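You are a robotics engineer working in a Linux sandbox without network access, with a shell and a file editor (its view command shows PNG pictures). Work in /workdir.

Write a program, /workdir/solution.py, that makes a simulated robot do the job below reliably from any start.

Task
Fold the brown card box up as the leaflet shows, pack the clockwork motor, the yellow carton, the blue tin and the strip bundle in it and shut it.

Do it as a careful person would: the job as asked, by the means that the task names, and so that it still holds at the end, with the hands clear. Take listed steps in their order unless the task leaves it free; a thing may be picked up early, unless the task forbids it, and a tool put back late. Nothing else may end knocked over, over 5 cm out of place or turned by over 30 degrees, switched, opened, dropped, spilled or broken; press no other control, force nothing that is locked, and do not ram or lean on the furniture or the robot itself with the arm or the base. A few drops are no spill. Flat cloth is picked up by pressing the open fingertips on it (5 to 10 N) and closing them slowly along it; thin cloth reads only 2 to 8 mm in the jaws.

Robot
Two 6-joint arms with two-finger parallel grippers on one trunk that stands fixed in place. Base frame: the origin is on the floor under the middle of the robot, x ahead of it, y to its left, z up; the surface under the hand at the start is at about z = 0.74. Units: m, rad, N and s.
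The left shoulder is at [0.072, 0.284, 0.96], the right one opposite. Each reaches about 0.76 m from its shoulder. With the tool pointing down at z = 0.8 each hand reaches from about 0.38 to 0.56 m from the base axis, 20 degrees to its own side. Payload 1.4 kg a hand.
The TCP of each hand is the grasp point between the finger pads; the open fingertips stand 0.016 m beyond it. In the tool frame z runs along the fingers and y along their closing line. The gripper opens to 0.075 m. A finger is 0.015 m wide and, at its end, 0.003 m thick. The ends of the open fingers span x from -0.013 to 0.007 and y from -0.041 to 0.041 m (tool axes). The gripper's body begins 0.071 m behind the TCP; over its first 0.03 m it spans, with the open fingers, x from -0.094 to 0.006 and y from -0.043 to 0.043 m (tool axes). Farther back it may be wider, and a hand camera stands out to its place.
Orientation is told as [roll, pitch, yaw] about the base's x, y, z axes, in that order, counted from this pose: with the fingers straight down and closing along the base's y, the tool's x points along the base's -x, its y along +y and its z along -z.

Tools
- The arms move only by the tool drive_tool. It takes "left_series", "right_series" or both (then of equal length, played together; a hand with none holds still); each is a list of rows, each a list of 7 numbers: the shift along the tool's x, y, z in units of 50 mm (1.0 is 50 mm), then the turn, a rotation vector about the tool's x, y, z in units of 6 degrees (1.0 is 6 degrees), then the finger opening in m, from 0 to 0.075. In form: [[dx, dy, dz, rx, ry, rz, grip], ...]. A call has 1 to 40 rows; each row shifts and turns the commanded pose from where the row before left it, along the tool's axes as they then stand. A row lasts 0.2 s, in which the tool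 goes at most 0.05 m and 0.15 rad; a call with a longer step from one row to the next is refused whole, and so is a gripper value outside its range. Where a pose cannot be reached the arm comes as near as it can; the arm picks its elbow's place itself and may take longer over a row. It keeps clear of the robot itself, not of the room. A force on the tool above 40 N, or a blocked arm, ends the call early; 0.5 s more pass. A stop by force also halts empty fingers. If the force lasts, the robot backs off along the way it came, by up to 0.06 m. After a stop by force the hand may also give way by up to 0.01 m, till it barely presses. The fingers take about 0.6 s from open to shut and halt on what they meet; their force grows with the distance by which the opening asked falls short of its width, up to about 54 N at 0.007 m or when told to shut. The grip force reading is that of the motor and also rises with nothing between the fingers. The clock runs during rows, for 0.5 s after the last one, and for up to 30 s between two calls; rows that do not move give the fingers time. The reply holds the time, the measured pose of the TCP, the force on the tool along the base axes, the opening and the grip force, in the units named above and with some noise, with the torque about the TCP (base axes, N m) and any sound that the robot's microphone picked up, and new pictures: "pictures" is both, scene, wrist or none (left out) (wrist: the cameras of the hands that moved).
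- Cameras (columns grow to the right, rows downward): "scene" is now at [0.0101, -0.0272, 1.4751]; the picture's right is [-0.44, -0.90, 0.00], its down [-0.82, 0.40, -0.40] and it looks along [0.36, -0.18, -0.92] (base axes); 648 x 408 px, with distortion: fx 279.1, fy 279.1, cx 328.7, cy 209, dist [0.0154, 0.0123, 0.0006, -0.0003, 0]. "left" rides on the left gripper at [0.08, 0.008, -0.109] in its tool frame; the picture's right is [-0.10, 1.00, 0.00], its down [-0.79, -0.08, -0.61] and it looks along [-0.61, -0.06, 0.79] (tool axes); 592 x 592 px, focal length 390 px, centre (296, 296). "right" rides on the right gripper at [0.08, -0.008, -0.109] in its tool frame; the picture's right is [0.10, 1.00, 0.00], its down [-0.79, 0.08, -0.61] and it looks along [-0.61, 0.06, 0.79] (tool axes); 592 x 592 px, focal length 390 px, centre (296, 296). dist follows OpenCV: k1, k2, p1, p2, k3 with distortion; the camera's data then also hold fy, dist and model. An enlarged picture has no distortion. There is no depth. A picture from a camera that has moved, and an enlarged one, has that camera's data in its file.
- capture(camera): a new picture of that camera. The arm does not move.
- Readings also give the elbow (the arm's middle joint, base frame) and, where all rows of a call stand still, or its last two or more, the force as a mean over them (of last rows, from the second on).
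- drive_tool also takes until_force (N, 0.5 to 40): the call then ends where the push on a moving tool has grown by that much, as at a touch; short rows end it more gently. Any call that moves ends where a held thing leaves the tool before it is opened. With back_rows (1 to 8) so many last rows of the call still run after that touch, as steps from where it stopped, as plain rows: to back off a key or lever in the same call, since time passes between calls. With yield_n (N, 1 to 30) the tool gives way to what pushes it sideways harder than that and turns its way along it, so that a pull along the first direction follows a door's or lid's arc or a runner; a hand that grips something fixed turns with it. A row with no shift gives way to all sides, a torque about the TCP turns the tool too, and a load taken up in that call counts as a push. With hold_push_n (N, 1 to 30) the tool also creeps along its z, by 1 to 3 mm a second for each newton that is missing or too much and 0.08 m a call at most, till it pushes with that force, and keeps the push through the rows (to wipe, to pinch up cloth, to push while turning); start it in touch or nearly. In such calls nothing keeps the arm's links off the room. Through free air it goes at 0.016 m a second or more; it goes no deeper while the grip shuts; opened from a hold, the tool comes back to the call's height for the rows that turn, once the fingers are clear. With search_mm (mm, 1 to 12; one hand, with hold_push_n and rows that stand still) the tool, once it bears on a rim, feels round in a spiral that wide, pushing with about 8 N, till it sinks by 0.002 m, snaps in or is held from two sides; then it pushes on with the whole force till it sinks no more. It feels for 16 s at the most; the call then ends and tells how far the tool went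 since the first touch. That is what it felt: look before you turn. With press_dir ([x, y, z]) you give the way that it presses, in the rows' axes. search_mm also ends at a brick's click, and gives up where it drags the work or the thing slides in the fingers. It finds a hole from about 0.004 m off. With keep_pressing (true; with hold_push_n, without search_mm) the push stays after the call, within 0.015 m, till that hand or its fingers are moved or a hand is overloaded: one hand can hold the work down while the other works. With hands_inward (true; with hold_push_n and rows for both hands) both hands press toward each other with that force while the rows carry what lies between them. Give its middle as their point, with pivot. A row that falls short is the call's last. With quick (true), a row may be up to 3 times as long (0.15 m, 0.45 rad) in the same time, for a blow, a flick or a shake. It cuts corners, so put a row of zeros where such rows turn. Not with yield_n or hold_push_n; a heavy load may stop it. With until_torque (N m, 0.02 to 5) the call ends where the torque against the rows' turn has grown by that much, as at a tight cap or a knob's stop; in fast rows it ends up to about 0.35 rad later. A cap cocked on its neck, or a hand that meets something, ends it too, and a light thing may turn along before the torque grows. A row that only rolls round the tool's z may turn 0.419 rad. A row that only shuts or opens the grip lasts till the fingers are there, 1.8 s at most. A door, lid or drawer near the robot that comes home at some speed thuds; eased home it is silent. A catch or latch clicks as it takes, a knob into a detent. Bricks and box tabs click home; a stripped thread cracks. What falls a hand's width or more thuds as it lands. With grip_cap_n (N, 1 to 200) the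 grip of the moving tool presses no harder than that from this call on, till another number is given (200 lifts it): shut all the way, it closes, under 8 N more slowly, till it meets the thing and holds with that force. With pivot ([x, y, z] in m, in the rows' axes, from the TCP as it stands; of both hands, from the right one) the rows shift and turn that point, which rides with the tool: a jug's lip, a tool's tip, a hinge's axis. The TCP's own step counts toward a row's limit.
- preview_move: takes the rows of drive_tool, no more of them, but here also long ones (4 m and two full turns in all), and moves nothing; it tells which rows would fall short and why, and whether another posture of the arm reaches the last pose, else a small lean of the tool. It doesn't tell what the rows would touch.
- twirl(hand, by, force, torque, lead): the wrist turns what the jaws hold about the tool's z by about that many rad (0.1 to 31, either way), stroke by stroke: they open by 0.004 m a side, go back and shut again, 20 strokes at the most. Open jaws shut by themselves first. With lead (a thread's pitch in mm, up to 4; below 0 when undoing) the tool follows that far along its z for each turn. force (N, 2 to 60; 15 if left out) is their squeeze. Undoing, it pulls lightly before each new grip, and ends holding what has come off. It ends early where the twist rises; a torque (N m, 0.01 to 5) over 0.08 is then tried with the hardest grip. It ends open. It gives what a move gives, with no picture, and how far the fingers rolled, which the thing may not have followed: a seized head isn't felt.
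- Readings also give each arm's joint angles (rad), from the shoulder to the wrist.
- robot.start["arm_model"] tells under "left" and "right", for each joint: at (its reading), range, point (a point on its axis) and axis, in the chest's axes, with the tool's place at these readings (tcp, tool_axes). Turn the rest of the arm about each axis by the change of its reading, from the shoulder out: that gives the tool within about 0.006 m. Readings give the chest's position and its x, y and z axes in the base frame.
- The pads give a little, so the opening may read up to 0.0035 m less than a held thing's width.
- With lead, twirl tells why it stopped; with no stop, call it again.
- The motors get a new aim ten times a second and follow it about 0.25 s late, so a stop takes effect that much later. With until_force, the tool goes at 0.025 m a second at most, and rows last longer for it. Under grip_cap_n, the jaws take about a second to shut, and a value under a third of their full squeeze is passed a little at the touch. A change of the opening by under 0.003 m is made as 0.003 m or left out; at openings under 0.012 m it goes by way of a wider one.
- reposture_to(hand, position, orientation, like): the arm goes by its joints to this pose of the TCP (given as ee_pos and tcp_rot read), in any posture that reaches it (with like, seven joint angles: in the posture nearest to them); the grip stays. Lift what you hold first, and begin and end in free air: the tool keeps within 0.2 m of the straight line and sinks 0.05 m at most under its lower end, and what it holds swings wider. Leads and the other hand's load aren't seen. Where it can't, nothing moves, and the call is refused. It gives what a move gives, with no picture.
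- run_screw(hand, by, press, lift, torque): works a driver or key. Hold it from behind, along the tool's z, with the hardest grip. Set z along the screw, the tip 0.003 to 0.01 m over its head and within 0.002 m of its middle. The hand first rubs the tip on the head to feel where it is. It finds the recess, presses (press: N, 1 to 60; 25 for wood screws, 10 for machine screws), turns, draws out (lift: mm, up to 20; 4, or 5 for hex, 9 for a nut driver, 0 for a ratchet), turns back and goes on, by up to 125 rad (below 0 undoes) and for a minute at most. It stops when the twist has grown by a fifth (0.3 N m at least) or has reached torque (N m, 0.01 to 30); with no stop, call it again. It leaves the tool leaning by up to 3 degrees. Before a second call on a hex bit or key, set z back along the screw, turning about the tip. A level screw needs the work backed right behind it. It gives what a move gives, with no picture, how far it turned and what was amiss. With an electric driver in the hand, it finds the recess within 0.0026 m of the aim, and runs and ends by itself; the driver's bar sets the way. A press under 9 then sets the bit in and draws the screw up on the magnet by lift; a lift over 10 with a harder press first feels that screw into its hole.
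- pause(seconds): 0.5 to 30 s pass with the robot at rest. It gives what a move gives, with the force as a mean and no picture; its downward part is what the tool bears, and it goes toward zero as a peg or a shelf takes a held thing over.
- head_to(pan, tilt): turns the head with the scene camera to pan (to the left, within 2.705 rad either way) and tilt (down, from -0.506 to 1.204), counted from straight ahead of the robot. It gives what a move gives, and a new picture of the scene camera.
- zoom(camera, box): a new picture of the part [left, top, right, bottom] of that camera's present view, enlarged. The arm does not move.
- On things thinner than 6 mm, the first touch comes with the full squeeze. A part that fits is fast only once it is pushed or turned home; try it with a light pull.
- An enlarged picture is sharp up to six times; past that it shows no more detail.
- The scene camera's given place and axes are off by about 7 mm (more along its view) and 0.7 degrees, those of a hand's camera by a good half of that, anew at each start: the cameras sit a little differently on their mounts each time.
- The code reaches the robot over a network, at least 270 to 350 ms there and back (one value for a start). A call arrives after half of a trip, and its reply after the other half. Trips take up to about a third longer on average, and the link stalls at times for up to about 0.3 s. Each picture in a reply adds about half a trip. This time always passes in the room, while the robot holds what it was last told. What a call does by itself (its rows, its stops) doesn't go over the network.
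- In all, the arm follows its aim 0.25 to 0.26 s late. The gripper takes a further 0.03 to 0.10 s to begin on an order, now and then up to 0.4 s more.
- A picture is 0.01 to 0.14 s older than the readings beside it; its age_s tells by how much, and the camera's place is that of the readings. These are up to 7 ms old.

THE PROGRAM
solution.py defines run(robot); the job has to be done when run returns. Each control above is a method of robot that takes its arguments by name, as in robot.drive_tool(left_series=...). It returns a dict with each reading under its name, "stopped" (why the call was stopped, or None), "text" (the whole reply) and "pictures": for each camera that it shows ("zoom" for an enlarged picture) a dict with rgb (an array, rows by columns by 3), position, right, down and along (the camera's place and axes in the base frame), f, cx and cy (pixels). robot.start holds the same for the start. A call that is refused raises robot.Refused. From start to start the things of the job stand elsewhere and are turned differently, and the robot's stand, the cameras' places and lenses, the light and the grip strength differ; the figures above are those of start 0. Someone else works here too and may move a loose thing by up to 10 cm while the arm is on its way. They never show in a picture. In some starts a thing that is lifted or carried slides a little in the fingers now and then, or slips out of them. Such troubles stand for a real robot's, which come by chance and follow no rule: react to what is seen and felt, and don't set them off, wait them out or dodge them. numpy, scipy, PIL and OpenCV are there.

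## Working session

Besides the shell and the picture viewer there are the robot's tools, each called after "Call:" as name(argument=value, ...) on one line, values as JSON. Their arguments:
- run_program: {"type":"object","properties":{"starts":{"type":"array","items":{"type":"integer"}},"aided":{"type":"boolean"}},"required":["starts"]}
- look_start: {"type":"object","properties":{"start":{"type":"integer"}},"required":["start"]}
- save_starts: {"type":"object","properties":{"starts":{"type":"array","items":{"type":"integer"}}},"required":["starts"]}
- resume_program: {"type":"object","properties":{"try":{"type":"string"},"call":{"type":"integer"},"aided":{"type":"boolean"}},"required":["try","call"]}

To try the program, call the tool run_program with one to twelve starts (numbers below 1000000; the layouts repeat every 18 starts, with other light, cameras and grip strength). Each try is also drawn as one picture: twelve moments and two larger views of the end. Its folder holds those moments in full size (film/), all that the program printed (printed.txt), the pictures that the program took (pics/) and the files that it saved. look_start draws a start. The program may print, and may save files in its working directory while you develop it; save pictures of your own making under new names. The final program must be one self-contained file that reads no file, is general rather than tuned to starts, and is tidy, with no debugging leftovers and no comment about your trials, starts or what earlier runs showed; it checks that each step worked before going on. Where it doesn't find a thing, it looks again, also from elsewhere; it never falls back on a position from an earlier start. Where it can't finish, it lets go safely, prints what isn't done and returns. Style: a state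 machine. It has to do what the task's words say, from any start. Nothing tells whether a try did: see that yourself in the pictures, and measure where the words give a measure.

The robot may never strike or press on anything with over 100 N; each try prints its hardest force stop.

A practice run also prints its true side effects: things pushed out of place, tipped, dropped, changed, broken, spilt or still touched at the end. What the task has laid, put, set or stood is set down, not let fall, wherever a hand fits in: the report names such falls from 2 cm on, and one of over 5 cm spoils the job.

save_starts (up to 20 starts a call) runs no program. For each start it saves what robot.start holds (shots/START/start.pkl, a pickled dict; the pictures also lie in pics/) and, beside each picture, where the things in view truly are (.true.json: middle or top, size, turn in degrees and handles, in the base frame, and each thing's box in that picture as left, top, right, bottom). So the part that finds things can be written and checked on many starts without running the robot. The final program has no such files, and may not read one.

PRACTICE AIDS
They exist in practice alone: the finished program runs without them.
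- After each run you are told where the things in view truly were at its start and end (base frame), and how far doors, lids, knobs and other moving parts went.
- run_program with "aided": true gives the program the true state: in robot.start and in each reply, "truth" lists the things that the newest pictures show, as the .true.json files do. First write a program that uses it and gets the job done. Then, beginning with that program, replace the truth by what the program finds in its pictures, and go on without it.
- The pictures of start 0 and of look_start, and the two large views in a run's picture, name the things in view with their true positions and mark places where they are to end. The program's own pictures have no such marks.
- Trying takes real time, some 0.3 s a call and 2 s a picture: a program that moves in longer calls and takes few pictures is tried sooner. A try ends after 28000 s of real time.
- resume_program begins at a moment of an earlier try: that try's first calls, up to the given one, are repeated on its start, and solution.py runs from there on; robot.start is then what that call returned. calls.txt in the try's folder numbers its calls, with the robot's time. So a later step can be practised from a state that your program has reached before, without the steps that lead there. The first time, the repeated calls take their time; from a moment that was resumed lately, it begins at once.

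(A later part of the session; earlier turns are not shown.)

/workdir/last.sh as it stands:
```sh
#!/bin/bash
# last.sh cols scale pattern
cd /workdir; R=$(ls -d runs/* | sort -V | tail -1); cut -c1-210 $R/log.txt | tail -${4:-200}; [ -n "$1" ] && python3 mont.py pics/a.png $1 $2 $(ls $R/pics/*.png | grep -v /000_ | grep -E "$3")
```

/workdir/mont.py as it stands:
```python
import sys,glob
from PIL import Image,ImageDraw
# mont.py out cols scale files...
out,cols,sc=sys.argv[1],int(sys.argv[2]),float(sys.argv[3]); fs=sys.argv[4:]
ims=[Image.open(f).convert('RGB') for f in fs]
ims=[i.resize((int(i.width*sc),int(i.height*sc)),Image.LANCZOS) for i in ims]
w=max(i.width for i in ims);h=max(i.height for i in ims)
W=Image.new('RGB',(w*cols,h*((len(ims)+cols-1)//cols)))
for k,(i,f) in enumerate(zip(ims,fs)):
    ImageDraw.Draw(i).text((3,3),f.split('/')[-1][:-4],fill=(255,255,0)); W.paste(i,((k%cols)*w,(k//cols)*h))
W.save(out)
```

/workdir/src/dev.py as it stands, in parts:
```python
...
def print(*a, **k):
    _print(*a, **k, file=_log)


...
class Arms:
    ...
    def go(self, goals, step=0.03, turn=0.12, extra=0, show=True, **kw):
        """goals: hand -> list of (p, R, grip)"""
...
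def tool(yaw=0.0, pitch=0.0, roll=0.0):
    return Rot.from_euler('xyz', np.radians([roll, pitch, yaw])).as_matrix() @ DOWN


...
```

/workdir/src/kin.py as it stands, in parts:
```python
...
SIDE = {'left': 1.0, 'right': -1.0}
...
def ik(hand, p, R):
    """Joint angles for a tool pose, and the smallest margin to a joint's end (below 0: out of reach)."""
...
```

```bash
cd /workdir; ./last.sh 3 0.66 "scene|left"
```

```text
4 r [10.0 16.8 5.1] e[0.0 -2.7 29.8] r[-1.9 -0.2 -0.3] F[5.7 2.8 9.5] o0.0 g41  | -0.2 -1.0 1.0 -1/0 
11 r [39.3 15.5 3.9] e[-61.2 -15.1 47.3] r[-6.7 12.3 -1.8] F[-4.7 -0.0 11.4] o0.0 g41  | 22.6 -4.2 1.0 0/0 
14 r [35.8 15.0 3.5] e[-9.1 -3.8 52.6] r[-5.5 -1.1 -2.2] F[2.5 5.0 15.9] o0.0 g41  | 23.6 -4.4 1.0 0/0 
19 l [156.4 -26.3 -16.4] e[-0.1 -1.4 1.0] r[-0.1 -0.2 0.3] F[-0.6 -0.3 0.0] o0.0 g38  | 0.0 0.0 1.0 0/0 
20 l [143.0 -26.1 -20.5] e[9.1 -1.3 -2.9] r[-0.6 -1.4 -0.9] F[3.1 -1.7 3.0] o0.0 g38  | -1.0 0.2 1.0 0/0 
23 l [134.0 -30.9 -19.1] e[16.7 -10.3 -16.2] r[-2.8 -3.8 -1.8] F[3.1 -0.9 -1.3] o0.0 g38  | -7.5 -1.3 1.0 -1/0 RS=1.7
26 l [132.7 -30.7 -10.5] e[16.6 -20.5 -26.1] r[-5.3 -4.3 -1.2] F[1.3 -2.2 -2.1] o0.0 g38  | -7.7 -2.3 1.0 -1/0 RS=10.1
29 l [132.9 -29.0 -1.5] e[14.6 -28.2 -32.5] r[-7.2 -4.2 -0.7] F[1.6 -2.7 -4.7] o0.0 g38  | -7.7 -2.3 1.0 -1/0 RS=16.9
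31 l [133.1 -26.3 10.0] e[13.4 -31.6 -31.6] r[-7.4 -3.9 -0.1] F[2.1 -2.5 -3.3] o0.0 g38  | -8.7 -2.1 1.0 -1/0 RS=22.8
34 l [132.2 -25.4 15.2] e[14.7 -32.7 -33.5] r[-8.2 -3.9 -0.0] F[2.4 -1.9 -3.5] o0.0 g38  | -8.7 -2.1 1.0 -1/0 RS=25.5
36 l [135.4 -25.1 -9.9] e[3.0 -0.3 -0.9] r[-0.3 -0.8 -0.4] F[1.2 -0.8 -0.3] o0.0 g38  | -8.7 -2.1 1.0 -1/0 RS=7.0
39 l [135.5 -27.1 6.5] e[6.1 -3.9 -7.7] r[-1.0 -1.7 -0.7] F[1.1 -0.2 -1.5] o0.0 g38  | -8.7 -2.1 1.0 -1/0 RS=17.1
41 l [134.5 -27.9 11.8] e[11.3 -9.0 -14.3] r[-2.6 -2.8 -1.0] F[1.9 -0.2 -3.3] o0.0 g38  | -8.7 -2.1 1.0 -1/0 RS=20.6
44 l [131.7 -28.8 17.9] e[16.2 -15.9 -21.2] r[-4.5 -3.9 -1.3] F[1.8 -1.2 -2.2] o0.0 g38  | -8.9 -3.1 1.0 -2/0 RS=26.3
46 l [127.3 -28.4 24.4] e[22.1 -22.5 -29.7] r[-5.9 -5.2 -1.6] F[4.8 -2.3 -2.6] o0.0 g38  | -9.9 -2.8 1.0 -2/0 RS=33.8
49 l [120.5 -28.4 32.1] e[23.5 -28.9 -31.4] r[-7.4 -5.5 -1.4] F[4.0 -3.6 -0.8] o0.0 g38  | -9.9 -2.8 1.0 -1/0 RS=44.4
51 l [133.9 -24.6 -1.3] e[0.2 0.2 0.6] r[-0.0 -0.4 -0.3] F[0.7 -0.7 -0.3] o0.0 g38  | -9.9 -2.8 1.0 -1/0 RS=20.7
54 l [131.4 -27.2 18.7] e[5.5 -4.1 -7.7] r[-1.1 -1.3 -0.3] F[0.1 -0.0 -1.5] o0.0 g38  | -9.9 -2.8 1.0 -1/0 RS=27.1
57 l [124.8 -27.3 28.8] e[15.1 -8.3 -17.0] r[-2.4 -3.4 -1.5] F[3.1 -0.4 -1.5] o0.0 g38  | -9.9 -2.8 1.0 -1/0 RS=39.0
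60 l [117.5 -27.6 37.9] e[28.5 -13.0 -19.5] r[-3.6 -5.7 -2.0] F[4.8 -1.7 1.6] o0.0 g38  | -10.1 -3.8 1.0 -2/0 RS=49.8
63 l [86.0 -21.0 48.5] e[23.7 -11.8 -14.9] r[-3.2 -5.3 -1.3] F[2.2 -0.2 -0.7] o0.0 g38  | -11.1 -3.6 1.0 -2/0 RS=86.0
65 l [131.4 -23.7 10.7] e[-1.3 1.0 1.6] r[0.3 -0.2 -0.0] F[-1.1 -0.5 0.9] o0.0 g39  | -11.1 -3.6 1.0 -2/0 RS=42.4
71 l [83.3 -24.8 38.0] e[14.2 -3.8 0.3] r[-0.9 -3.2 -0.5] F[3.8 -3.7 3.6] o0.0 g38  | -11.1 -3.6 1.0 -2/0 RS=93.2
73 l [139.5 -25.1 32.9] e[-0.6 -0.3 -0.1] r[-0.1 -0.2 -0.0] F[-1.3 2.3 -0.4] o0.0 g38  | -11.1 -3.6 1.0 -2/0 RS=48.7
79 l [58.2 -23.8 28.3] e[19.9 5.5 -0.3] r[1.3 -4.0 -1.4] F[4.9 -1.4 2.2] o0.0 g38  | -12.1 -3.4 1.0 -2/0 RS=134.7 RFE=-1.2 RBE=-1.2
81 l [140.3 -26.2 31.9] e[0.2 -1.3 -1.1] r[-0.2 -0.1 -0.1] F[-1.5 1.6 -1.6] o0.0 g38  | -12.1 -3.4 1.0 -2/0 RS=73.1 RFE=-1.2 RBE=-1.2
87 l [59.2 -24.9 26.8] e[27.5 2.6 -0.9] r[0.3 -5.9 -1.8] F[4.4 -0.3 1.8] o0.0 g38  | -12.3 -4.3 1.0 -2/0 RS=134.6 RFE=-1.2 RBE=-1.2
89 l [139.9 -25.8 30.3] e[-0.2 -0.9 -2.7] r[-0.2 -0.2 -0.1] F[-2.4 1.2 -1.1] o0.0 g38  | -12.3 -4.3 1.0 -2/0 RS=75.2 RFE=-1.2 RBE=-1.2
96 l [60.2 -24.3 19.3] e[50.2 3.8 -2.1] r[0.1 -10.5 -3.2] F[9.1 1.1 6.8] o0.0 g38  | -16.4 -4.4 1.0 -2/0 RS=135.8 RFE=-2.5 RBE=-2.5
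98 l [138.4 -25.4 31.5] e[-1.7 -0.6 -1.5] r[-0.0 -0.2 0.0] F[-0.4 1.5 0.0] o0.0 g38  | -16.4 -4.4 1.0 -2/0 RS=78.4 RFE=-1.2 RBE=-1.2
104 l [138.4 -25.5 31.4] e[-1.7 -0.7 -1.6] r[0.0 -0.3 0.0] F[-0.9 0.4 0.0] o0.0 g38  | -16.4 -4.4 1.0 -2/0 RS=78.4 RFE=-1.2 RBE=-1.2
106 l [166.0 -26.4 79.8] e[0.9 -1.6 -3.2] r[0.0 -0.2 -0.0] F[0.4 0.3 -1.2] o0.0 g38  | -8.6 -6.2 2.0 -2/0 RS=78.2 RFE=-1.2 RBE=-1.2
106 r [31.3 9.7 58.4] e[1.2 -0.2 -1.6] r[-0.3 -0.4 -0.0] F[-0.8 -0.8 -0.7] o0.0 g42  | -8.6 -6.2 2.0 -2/0 RS=78.2 RFE=-1.2 RBE=-1.2
```

```bash
cd /workdir && ls && cat src/kin.py && cat src/dev.py
```

```text
__pycache__
dry.py
e1.py
e2.py
e3.py
fitcol.py
geo.py
last.sh
mk.sh
mont.py
pics
runs
shots
solution.py
src
start0
t.py
top.py
import numpy as np
from scipy.spatial.transform import Rotation as Rot

SIDE = {'left': 1.0, 'right': -1.0}
UPPER, FORE, FORE_BEND, WRIST, HAND, OFFSET = 0.264, 0.2522, 0.2402, 0.0739, 0.1665, 0.044
Q_LOW = np.array([-2.583, -1.535, 0.035, -1.535, 0.035, -2.059])
Q_HIGH = np.array([3.019, 2.059, 3.054, 1.535, 3.106, 2.059])
DOWN = np.diag([-1.0, 1.0, -1.0])


def rot(axis, angle):
    axis = np.asarray(axis, float)
    return Rot.from_rotvec(axis / np.linalg.norm(axis) * angle).as_matrix()


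def unit(v):
    v = np.asarray(v, float)
    return v / np.linalg.norm(v)


def fk(hand, q):
    s = SIDE[hand]
    az = -s * q[0]
    r = np.array([np.cos(az), np.sin(az), 0.0])
    n = np.array([-np.sin(az), np.cos(az), 0.0])
    up = np.array([0, 0, 1.0])
    d = lambda a: r * np.sin(a) + up * np.cos(a)
    sh = np.array([0.06, 0.3 * s, 0.96]) + 0.02 * r
    el = sh + UPPER * d(q[1])
    w4 = el + FORE * d(q[1] + q[2] - FORE_BEND)
    z0 = d(q[1] + q[2] + q[3])
    w5 = w4 + WRIST * z0
    x0 = np.cross(n, z0)
    R = np.column_stack([x0, n, z0])
    R = R @ rot([1, 0, 0], -s * (q[4] - np.pi / 2)) @ rot([0, 0, 1], -s * q[5])
    return w5 + HAND * R[:, 2] + OFFSET * R[:, 0], R, (sh, el, w4, w5)


def ik(hand, p, R):
    """Joint angles for a tool pose, and the smallest margin to a joint's end (below 0: out of reach)."""
    s = SIDE[hand]
    z = R[:, 2]
    w5 = p - HAND * z - OFFSET * R[:, 0] - np.array([0.06, 0.3 * s, 0.96])
    az = np.arctan2(w5[1], w5[0])
    r = np.array([np.cos(az), np.sin(az), 0.0])
    n = np.array([-np.sin(az), np.cos(az), 0.0])
    pitch = np.arctan2(z @ r, z[2]) % (2 * np.pi)
    side = np.arcsin(np.clip(-(z @ n), -1, 1))
    z0 = r * np.sin(pitch) + np.array([0, 0, np.cos(pitch)])
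    M = (np.column_stack([np.cross(n, z0), n, z0]) @ rot([1, 0, 0], side)).T @ R
    roll = np.arctan2(M[1, 0], M[0, 0])
    a = w5 @ r - 0.02 - WRIST * np.sin(pitch)
    b = w5[2] - WRIST * np.cos(pitch)
    c = (a * a + b * b - UPPER ** 2 - FORE ** 2) / (2 * UPPER * FORE)
    bend = np.arccos(np.clip(c, -1, 1))
    q2 = np.arctan2(a, b) - np.arctan2(FORE * np.sin(bend), UPPER + FORE * np.cos(bend))
    q = np.array([-s * az, q2, bend + FORE_BEND, pitch - q2 - bend - FORE_BEND, np.pi / 2 - s * side, -s * roll])
    margin = min((q - Q_LOW).min(), (Q_HIGH - q).min(), bend - 0.1 if c < 1 else -0.1 - (c - 1))
    return q, margin


LINKS = [(0, (0, 0, 0), (0, 0, 264), 45), (1, (-61, -8, 36), (6, 5, 242), 37), (2, (0, -9, -17), (-9, 0, 8), 49),
         (2, (-69, 0, 73), (5, 0, 62), 35), (3, (-44, 0, -150), (-44, 0, -110), 28), (3, (-84, -42, -86), (-84, 42, -100), 10),
         (3, (-5, -38, -90), (-5, 38, -90), 10), (3, (83, 0, -127), (-20, 0, -128), 6), (3, (84, 0, -110), (95, 0, -124), 14),
         (4, (0, 0, 14), (0, 14, -62), 6), (4, (-6, 0, 10), (-66, 10, -68), 6)]


def capsules(hand, q, grip):
    p, R, (sh, el, w4, w5) = fk(hand, q)
    az = -SIDE[hand] * q[0]
    n = np.array([-np.sin(az), np.cos(az), 0])
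    frames = []
    for a, b in ((sh, el), (el, w4), (w4, w5)):
        z = unit(b - a)
        frames.append((a, np.column_stack([np.cross(n, z), n, z])))
    frames.append((p, R))
    out = []
    for link, a, b, r in LINKS:
        for m in ((1, -1) if link == 4 else (1,)):
            o, M = frames[min(link, 3)]
            if link == 4:
                o = o + M[:, 1] * m * grip / 2
            out.append([*(o + M @ (np.array(a) * (1, m, 1)) / 1000), *(o + M @ (np.array(b) * (1, m, 1)) / 1000), r / 1000])
    return np.array(out)


def gap(one, two):
    d1, d2 = (one[:, 3:6] - one[:, :3])[:, None], (two[:, 3:6] - two[:, :3])[None]
    r = one[:, None, :3] - two[None, :, :3]
    a, e = (d1 * d1).sum(-1) + 1e-12, (d2 * d2).sum(-1) + 1e-12
    f, c, b = (d2 * r).sum(-1), (d1 * r).sum(-1), (d1 * d2).sum(-1)
    s = np.clip((b * f - c * e) / (a * e - b * b + 1e-14), 0, 1)
    t = np.clip((b * s + f) / e, 0, 1)
    s = np.clip((b * t - c) / a, 0, 1)
    return (np.linalg.norm(r + d1 * s[..., None] - d2 * t[..., None], axis=-1) - one[:, None, 6] - two[None, :, 6]).min()

_log = open('log.txt', 'w', buffering=1)
_print = print
import json
_raw = open('raw.jsonl', 'w', buffering=1)


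def print(*a, **k):
    _print(*a, **k, file=_log)


def pose_of(r, hand):
    rpy = r[hand + '_tcp_rot']
    return np.array(r[hand + '_ee_pos'], float), Rot.from_euler('xyz', rpy).as_matrix() @ DOWN


def rpy_of(R):
    return Rot.from_matrix(R @ DOWN.T).as_euler('xyz')


class Arms:
    def __init__(self, robot):
        self.robot = robot
        self.r = robot.start
        self.cmd = {h: pose_of(self.r, h) for h in SIDE}
        self.grip = {h: self.r[h + '_opening'] for h in SIDE}

    def rows(self, hand, poses, grips):
        p, R = self.cmd[hand]
        out = []
        for (p1, R1), g in zip(poses, grips):
            out.append([*(R.T @ (p1 - p) / 0.05), *(Rot.from_matrix(R.T @ R1).as_rotvec() / np.radians(6)), float(np.clip(g, 0, 0.075))])
            p, R = p1, R1
        return [[float(x) for x in row] for row in out]

    def go(self, goals, step=0.03, turn=0.12, extra=0, show=True, **kw):
        """goals: hand -> list of (p, R, grip)"""
        n = max(len(v) for v in goals.values())
        seq = {h: [] for h in goals}
        cur = {h: (*self.cmd[h], self.grip[h]) for h in goals}
        for k in range(n):
            nxt = {}
            for h, v in goals.items():
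                p, R, g = v[min(k, len(v) - 1)]
                nxt[h] = (cur[h][0] if p is None else np.array(p, float), cur[h][1] if R is None else R, cur[h][2] if g is None else g)
            m = max(1, *[int(np.ceil(max(np.linalg.norm(nxt[h][0] - cur[h][0]) / step, Rot.from_matrix(cur[h][1].T @ nxt[h][1]).magnitude() / turn))) for h in goals])
            for h in goals:
                rv = Rot.from_matrix(cur[h][1].T @ nxt[h][1]).as_rotvec()
                for i in range(1, m + 1):
                    t = i / m
                    seq[h].append((cur[h][0] * (1 - t) + nxt[h][0] * t, cur[h][1] @ Rot.from_rotvec(rv * t).as_matrix(), cur[h][2] * (1 - t) + nxt[h][2] * t))
            cur = nxt
        for h in goals:
            seq[h] += [seq[h][-1]] * extra
        N = len(next(iter(seq.values())))
        for h in goals:
            res = [ik(h, x[0], x[1]) for x in seq[h]]
            k = int(np.argmin([x[1] for x in res]))
            if res[k][1] < 0.02:
                print('   !! ik', h, k, N, res[k][0].round(2), round(res[k][1], 2))
        other = lambda h, k: seq[h][k] if h in seq else (*self.cmd[h], self.grip[h])
        gs = [gap(*[capsules(h, ik(h, *other(h, k)[:2])[0], other(h, k)[2]) for h in SIDE]) for k in range(N)]
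        if min(gs) < 0.005:
            print('   !! gap', int(np.argmin(gs)), N, round(min(gs), 3))
        for a in range(0, N, 40):
            args = {}
            for h in goals:
                part = seq[h][a:a + 40]
                args[h + '_series'] = self.rows(h, [(x[0], x[1]) for x in part], [x[2] for x in part])
                self.cmd[h] = part[-1][:2]
                self.grip[h] = part[-1][2]
            k2 = dict(kw)
            if a + 40 < N:
                k2.pop('pictures', None)
            self.r = self.robot.drive_tool(**args, **k2)
            _raw.write(json.dumps({h: [self.cmd[h][0].tolist(), self.cmd[h][1].tolist(), self.r[h + '_joint angles'], self.r[h + '_ft_force'], self.r[h + '_wrist_torque']] for h in SIDE}, default=list) + '\n')
            if self.r['stopped'] or 'out of reach' in self.r['text']:
                for h in (goals if 'as much as was asked' in self.r['text'] or not self.r['stopped'] else SIDE):
                    self.cmd[h] = pose_of(self.r, h)
                break
        if show:
            self.show(goals)
        return self.r

    def servo(self, hand, p, R, g=None, n=3, gain=0.9, lead=0.07, **kw):
        for i in range(n):
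            pm, Rm = pose_of(self.r, hand)
            pc, Rc = self.cmd[hand]
            pc = pc + gain * (p - pm)
            d = np.linalg.norm(pc - p)
            if d > lead: pc = p + (pc - p) * lead / d
            Rc = Rot.from_rotvec(gain * Rot.from_matrix(R @ Rm.T).as_rotvec()).as_matrix() @ Rc
            self.go({hand: [(pc, Rc, g)]}, step=0.015, extra=1, show=i == n - 1, **kw)

    def show(self, hands):
        r = self.r
        T = {t['name']: t for t in r.get('truth', [])}
        b = T.get('brown card box', {})
        for h in hands:
            p, R = pose_of(r, h)
            f = lambda v: ' '.join('%.1f' % x for x in v)
            B = getattr(self, 'B', None)
            q = B.inv(p + 0.016 * R[:, 2]) if B else p * 1000
            e = (p - self.cmd[h][0]) * 1000; er = np.degrees(Rot.from_matrix(R @ self.cmd[h][1].T).as_rotvec()); F = np.array(r[h + '_ft_force'])
            if B: e, er, F = B.R.T @ e, B.R.T @ er, B.R.T @ F
            print('%.0f %s [%s] e[%s] r[%s] F[%s] o%.1f g%.0f' % (r['t'], h[0], f(q), f(e), f(er), f(F), r[h + '_opening'] * 1000, r[h + '_grasp_force']), 'STOP' if r['stopped'] else '',
                  '|', *([f(B.inv(np.array(b['centre']))), '%.0f/%.0f' % ((b['yaw'] - B.yaw + 180) % 360 - 180, b['tilt'])] if B and b else []),
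                  ' '.join('%s=%.1f' % (v, T['brown card box ' + k]['now']) for k, v in SHORT.items() if 'brown card box ' + k in T and abs(T['brown card box ' + k]['now']) > 0.4))
        for line in r['text'].split('\n'):
            if not any(line.startswith(k) for k in ['t:', 'left_', 'right_', 'chest', 'head pan', 'left joints allow', 'right joints allow']) and 'as much as was asked' not in line and not line.startswith('stops so far'):
                print('   #', line[:150])


def tool(yaw=0.0, pitch=0.0, roll=0.0):
    return Rot.from_euler('xyz', np.radians([roll, pitch, yaw])).as_matrix() @ DOWN


SHORT = {'left side': 'LS', 'right side': 'RS', 'left front ear': 'LFE', 'right front ear': 'RFE', 'front wall': 'FW', 'wall top': 'WT', 'inner wall': 'IW',
         'left back ear': 'LBE', 'right back ear': 'RBE', 'back wall': 'BW', 'lid': 'LID', 'left lid wing': 'LW', 'right lid wing': 'RW', 'lid flap': 'FL'}


def truth(r):
    T = {t['name']: t for t in r.get('truth', [])}
    b = T.get('brown card box', {})
    print('   TRUTH', b.get('centre'), b.get('yaw'), b.get('tilt'), ' '.join('%s=%.0f' % (v, T['brown card box ' + k]['now']) for k, v in SHORT.items() if 'brown card box ' + k in T))
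    return T


class Frame:
    def __init__(self, c, yaw):
        self.c = np.array([c[0], c[1], 0.74]); self.yaw = yaw
        self.R = rot([0, 0, 1], np.radians(yaw))

    def p(self, x, y, z):
        return self.c + self.R @ np.array([x, y, z]) / 1000

    def inv(self, p):
        return self.R.T @ (p - self.c) * 1000


def look(robot, P, half):
    if not hasattr(look, 'c'):
        look.c = robot.start['pictures']['scene'] if 'scene' in robot.start['pictures'] else robot.capture(camera='scene')['pictures']['scene']
    c = look.c
    d = np.array(P) - c['position']
    u = c['cx'] + c['f'] * (d @ c['right']) / (d @ c['along']); v = c['cy'] + c['f'] * (d @ c['down']) / (d @ c['along'])
    w = c['f'] * half / (d @ c['along'])
    return robot.zoom(camera='scene', box=[int(u - w * 1.57), int(v - w), int(u + w * 1.57), int(v + w)])


def tip(P, R, y=0.0):
    """TCP for a fingertip point at P; y: offset of that point along the tool's y"""
    return P - R @ np.array([0, y, 0.016])


def btool(B, yaw, rx=0.0, ry=0.0):
    """tool orientation: yaw relative to the box (0: camera on the box's +x), then tilts about the box's x and y"""
    return B.R @ rot([0, 1, 0], np.radians(ry)) @ rot([1, 0, 0], np.radians(rx)) @ tool(yaw + 180)


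def box_of(r):
    T = {t['name']: t for t in r['truth']}
    return Frame(T['brown card box']['centre'], T['brown card box']['yaw'])


def ang(r, name):
    for t in r['truth']:
        if t['name'] == 'brown card box ' + {v: k for k, v in SHORT.items()}[name]:
            return t['now']
    return float('nan')
```

View /workdir/start0/pics/000_scene.png

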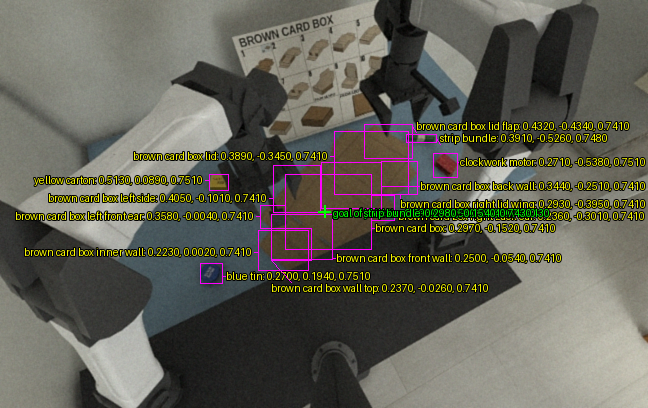

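```bash
cd /workdir && ls shots/7 shots/7/pics pics runs runs/014_start7 && python3 -c "
import json,glob
f=glob.glob('shots/7/pics/*scene*.true.json')[0]
d=json.load(open(f))
for t in (d if isinstance(d,list) else d.get('things',d)): print(t)
"; cat e2.py; cat dry.py; cat last.sh; cat mk.sh
```

```text
pics:
a.png
m0.png
m1.png
m2.png

runs:
002_start3
003_start8
004_start8
005_start8
006_start8
007_start8
008_start5
009_start5
010_start5
011_start5
012_start5
013_start7
014_start7

runs/014_start7:
calls.txt
film
film.png
log.txt
pics
printed.txt
raw.jsonl
solution.py

shots/7:
pics
start.pkl

shots/7/pics:
000_left.json
000_left.png
000_left.true.json
000_right.json
000_right.png
000_right.true.json
000_scene.json
000_scene.png
000_scene.true.json
{'name': 'brown card box', 'centre': [0.473, -0.01, 0.741], 'size': [0.183, 0.163, 0.003], 'yaw': -167.0, 'tilt': 0, 'foot_top_z': [0.74, 0.743], 'box': [280, 195, 347, 258]}
{'name': 'clockwork motor', 'centre': [0.606, -0.429, 0.751], 'size': [0.064, 0.042, 0.022], 'yaw': 19.0, 'tilt': 0, 'foot_top_z': [0.74, 0.762], 'box': [422, 171, 443, 192]}
{'name': 'brown card box inside', 'top': [0.473, -0.011, 0.743], 'size': [0.156, 0.126], 'yaw': -167.0}
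{'name': 'yellow carton', 'centre': [0.67, 0.315, 0.751], 'size': [0.062, 0.042, 0.022], 'yaw': -143.0, 'tilt': 0, 'foot_top_z': [0.74, 0.762], 'box': [202, 170, 225, 191]}
{'name': 'blue tin', 'centre': [0.461, 0.289, 0.751], 'size': [0.047, 0.047, 0.022], 'yaw': -83.0, 'tilt': 0, 'foot_top_z': [0.74, 0.762], 'box': [203, 225, 221, 242]}
{'name': 'strip bundle', 'centre': [0.522, -0.508, 0.748], 'size': [0.089, 0.013, 0.017], 'yaw': 36.0, 'tilt': 0, 'foot_top_z': [0.74, 0.757], 'box': [451, 189, 477, 210]}
{'name': 'brown card box right back ear', 'centre': [0.38, -0.14, 0.741], 'handles': [[0.389, -0.161, 0.741]], 'moves': 'turns', 'axis': [-0.98, -0.22, 0.0], 'pivot': [0.373, -0.112, 0.741], 'now': 0.0, 'shut_open': [90.0, 0.0], 'box': [347, 238, 370, 259]}
{'name': 'brown card box right side', 'centre': [0.356, -0.035, 0.741], 'moves': 'turns', 'axis': [-0.22, 0.98, 0.0], 'pivot': [0.383, -0.029, 0.741], 'now': 0.0, 'shut_open': [90.0, 0.0], 'box': [295, 243, 352, 276]}
{'name': 'brown card box right lid wing', 'centre': [0.414, -0.245, 0.741], 'handles': [[0.4, -0.261, 0.741]], 'moves': 'turns', 'axis': [-0.22, 0.98, 0.0], 'pivot': [0.434, -0.237, 0.741], 'now': 0.0, 'shut_open': [90.0, 0.0], 'box': [365, 224, 409, 245]}
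{'name': 'brown card box back wall', 'centre': [0.496, -0.116, 0.741], 'moves': 'turns', 'axis': [-0.98, -0.22, 0.0], 'pivot': [0.49, -0.089, 0.741], 'now': -0.0, 'shut_open': [90.0, 0.0], 'box': [329, 192, 364, 243]}
{'name': 'brown card box lid', 'centre': [0.519, -0.218, 0.741], 'moves': 'turns', 'axis': [-0.98, -0.22, 0.0], 'pivot': [0.502, -0.143, 0.741], 'now': 0.0, 'shut_open': [90.0, 0.0], 'box': [345, 190, 408, 237]}
{'name': 'brown card box right front ear', 'centre': [0.333, 0.07, 0.741], 'handles': [[0.333, 0.093, 0.741]], 'moves': 'turns', 'axis': [0.98, 0.22, 0.0], 'pivot': [0.339, 0.041, 0.741], 'now': -0.0, 'shut_open': [90.0, 0.0], 'box': [274, 259, 299, 279]}
{'name': 'brown card box inner wall', 'centre': [0.436, 0.157, 0.741], 'handles': [[0.432, 0.176, 0.741]], 'moves': 'turns', 'axis': [0.98, 0.22, 0.0], 'pivot': [0.442, 0.13, 0.741], 'now': -0.0, 'shut_open': [90.0, 0.0], 'box': [245, 213, 272, 268]}
{'name': 'brown card box lid flap', 'centre': [0.54, -0.315, 0.741], 'handles': [[0.544, -0.33, 0.741]], 'moves': 'turns', 'axis': [-0.98, -0.22, 0.0], 'pivot': [0.535, -0.292, 0.741], 'now': 0.0, 'shut_open': [90.0, 0.0], 'box': [401, 209, 407, 220]}
{'name': 'brown card box front wall', 'centre': [0.449, 0.097, 0.741], 'moves': 'turns', 'axis': [0.98, 0.22, 0.0], 'pivot': [0.455, 0.07, 0.741], 'now': -0.0, 'shut_open': [90.0, 0.0], 'box': [263, 207, 294, 264]}
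{'name': 'brown card box wall top', 'centre': [0.442, 0.127, 0.741], 'moves': 'turns', 'axis': [0.98, 0.22, 0.0], 'pivot': [0.443, 0.124, 0.741], 'now': -0.0, 'shut_open': [90.0, 0.0], 'box': [261, 212, 274, 263]}

def run(robot):
    A = Arms(robot)
    B = A.B = box_of(robot.start)
    Rr=btool(B,20,rx=-35)
    A.go({'left': [([0.3,0.2,0.9], tool(-40), 0.075)], 'right': [(tip(B.p(10,20,60),Rr), Rr, 0)]},show=False)
    A.go({'right': [(tip(B.p(10,20,-25),Rr), Rr, 0)]},pictures='both')
    A.servo('right',tip(B.p(45,20,-2),Rr), Rr,n=4)
    A.go({'right': [(tip(B.p(45,20,-50),Rr), Rr, 0)]},step=0.01,extra=2)
    B = A.B = box_of(A.r)
    R=btool(B,-90,rx=30,ry=30); s=-1; g=0.0; Y=-30
    P=lambda x,z:(B.p(x,Y,z)-R@np.array([0.006,0,0.016]),R,g)
    A.go({'left':[P(155,40),P(155,-20)]},step=0.015)
    A.go({'left':[P(132,-20)]},step=0.01,pictures='both')
    def Q(a,r=40,o=8):
        return P(91.5+r*np.cos(np.radians(a))+o*np.sin(np.radians(a)),r*np.sin(np.radians(a))-o*np.cos(np.radians(a)))
    for a in [-10,0,10,20,30]:
        A.servo('left',*Q(a),n=2)
    A.go({'left':[Q(-5)]},step=0.015)
    for a in [20,30,40,50,60]:
        A.servo('left',*Q(a),n=2)
    A.go({'left':[Q(30),Q(5)]},step=0.015)
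    for a in [40,60,75,90]:
        if a==75: R=btool(B,-90,rx=30,ry=15)
        A.servo('left',*Q(a),n=2)
    A.go({'left':[Q(60),Q(20)]},step=0.015,pictures='both')
    R=btool(B,-90,rx=30,ry=0)
    for x,z in [(85,35),(70,30),(55,25),(45,18)]:
        A.go({'left':[P(110,30)]},step=0.02,show=False)
        A.servo('left',*P(x,z),n=3)
        A.go({'left':[P(110,30),P(140,30)]},step=0.02)
    A.go({'left':[P(140,30)]},extra=25)
    A.go({'left':[P(165,80)],'right': [(tip(B.p(30,10,60),Rr), Rr, 0)]},step=0.02,pictures='scene')
"""dry run of solution.py: only kinematic checks"""
import sys,json,pickle,numpy as np,os
os.chdir('/tmp'); s=int(sys.argv[1]); G={}
exec(open('/workdir/solution.py').read(),G)
st=pickle.load(open(f'/workdir/shots/{s}/start.pkl','rb'))
T={}
for c in ['scene','left','right']:
    for t in json.load(open(f'/workdir/shots/{s}/pics/000_{c}.true.json'))['things']: T[t['name']]=t
st['truth']=list(T.values()); st['text']=''
class Robot:
    start=st
    class Refused(Exception): pass
    def __init__(s): s.r=dict(st)
    def drive_tool(s,**k):
        s.r=dict(s.r)
        for h in ['left','right']:
            if h+'_series' in k:
                p,R=G['pose_of'](s.r,h)
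                for row in k[h+'_series']:
                    p=p+R@np.array(row[:3])*0.05; R=R@G['Rot'].from_rotvec(np.array(row[3:6])*np.radians(6)).as_matrix()
                s.r[h+'_ee_pos']=p; s.r[h+'_tcp_rot']=G['rpy_of'](R); s.r[h+'_opening']=row[6]
        return s.r
    def __getattr__(s,n): return lambda **k: s.r
G['run'](Robot())
L=open('log.txt').read().split('\n')
for i,l in enumerate(L):
    if '!!' in l: print(l,'->',L[i+1][:40])
print('dry done',len(L))
#!/bin/bash
# last.sh cols scale pattern
cd /workdir; R=$(ls -d runs/* | sort -V | tail -1); cut -c1-210 $R/log.txt | tail -${4:-200}; [ -n "$1" ] && python3 mont.py pics/a.png $1 $2 $(ls $R/pics/*.png | grep -v /000_ | grep -E "$3")
#!/bin/bash
cat "$@" > /workdir/solution.py
python3 -m py_compile /workdir/solution.py
```

```bash
cd /workdir
cat > e1.py <<'E'

def run(robot):
    A = Arms(robot)
    rng = np.random.default_rng(1)
    for i in range(40):
        G = {}
        for h, s in SIDE.items():
            while True:
                if i % 2:
                    p = A.cmd[h][0] + rng.normal(0, 0.012, 3); R = Rot.from_rotvec(rng.normal(0, 0.06, 3)).as_matrix() @ A.cmd[h][1]
                else:
                    p = np.array([rng.uniform(0.28, 0.5), s * rng.uniform(0.12, 0.3), rng.uniform(0.83, 0.9)])
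                    R = tool(rng.uniform(-60, 60) - s * 30, rng.uniform(-20, 10), -s * rng.uniform(-10, 35))
                if ik(h, p, R)[1] > 0.15 and p[2] > 0.81: break
            G[h] = [(p, R, 0.03)]
        A.go(G, show=False, extra=0)
        if i % 8 == 7: A.go({h: [(None, None, None)] for h in SIDE}, show=False, extra=2)
    print(A.r['text'])
E
./mk.sh src/kin.py src/dev.py e1.py && python3 dry.py 5
```

```text
dry done 2
```

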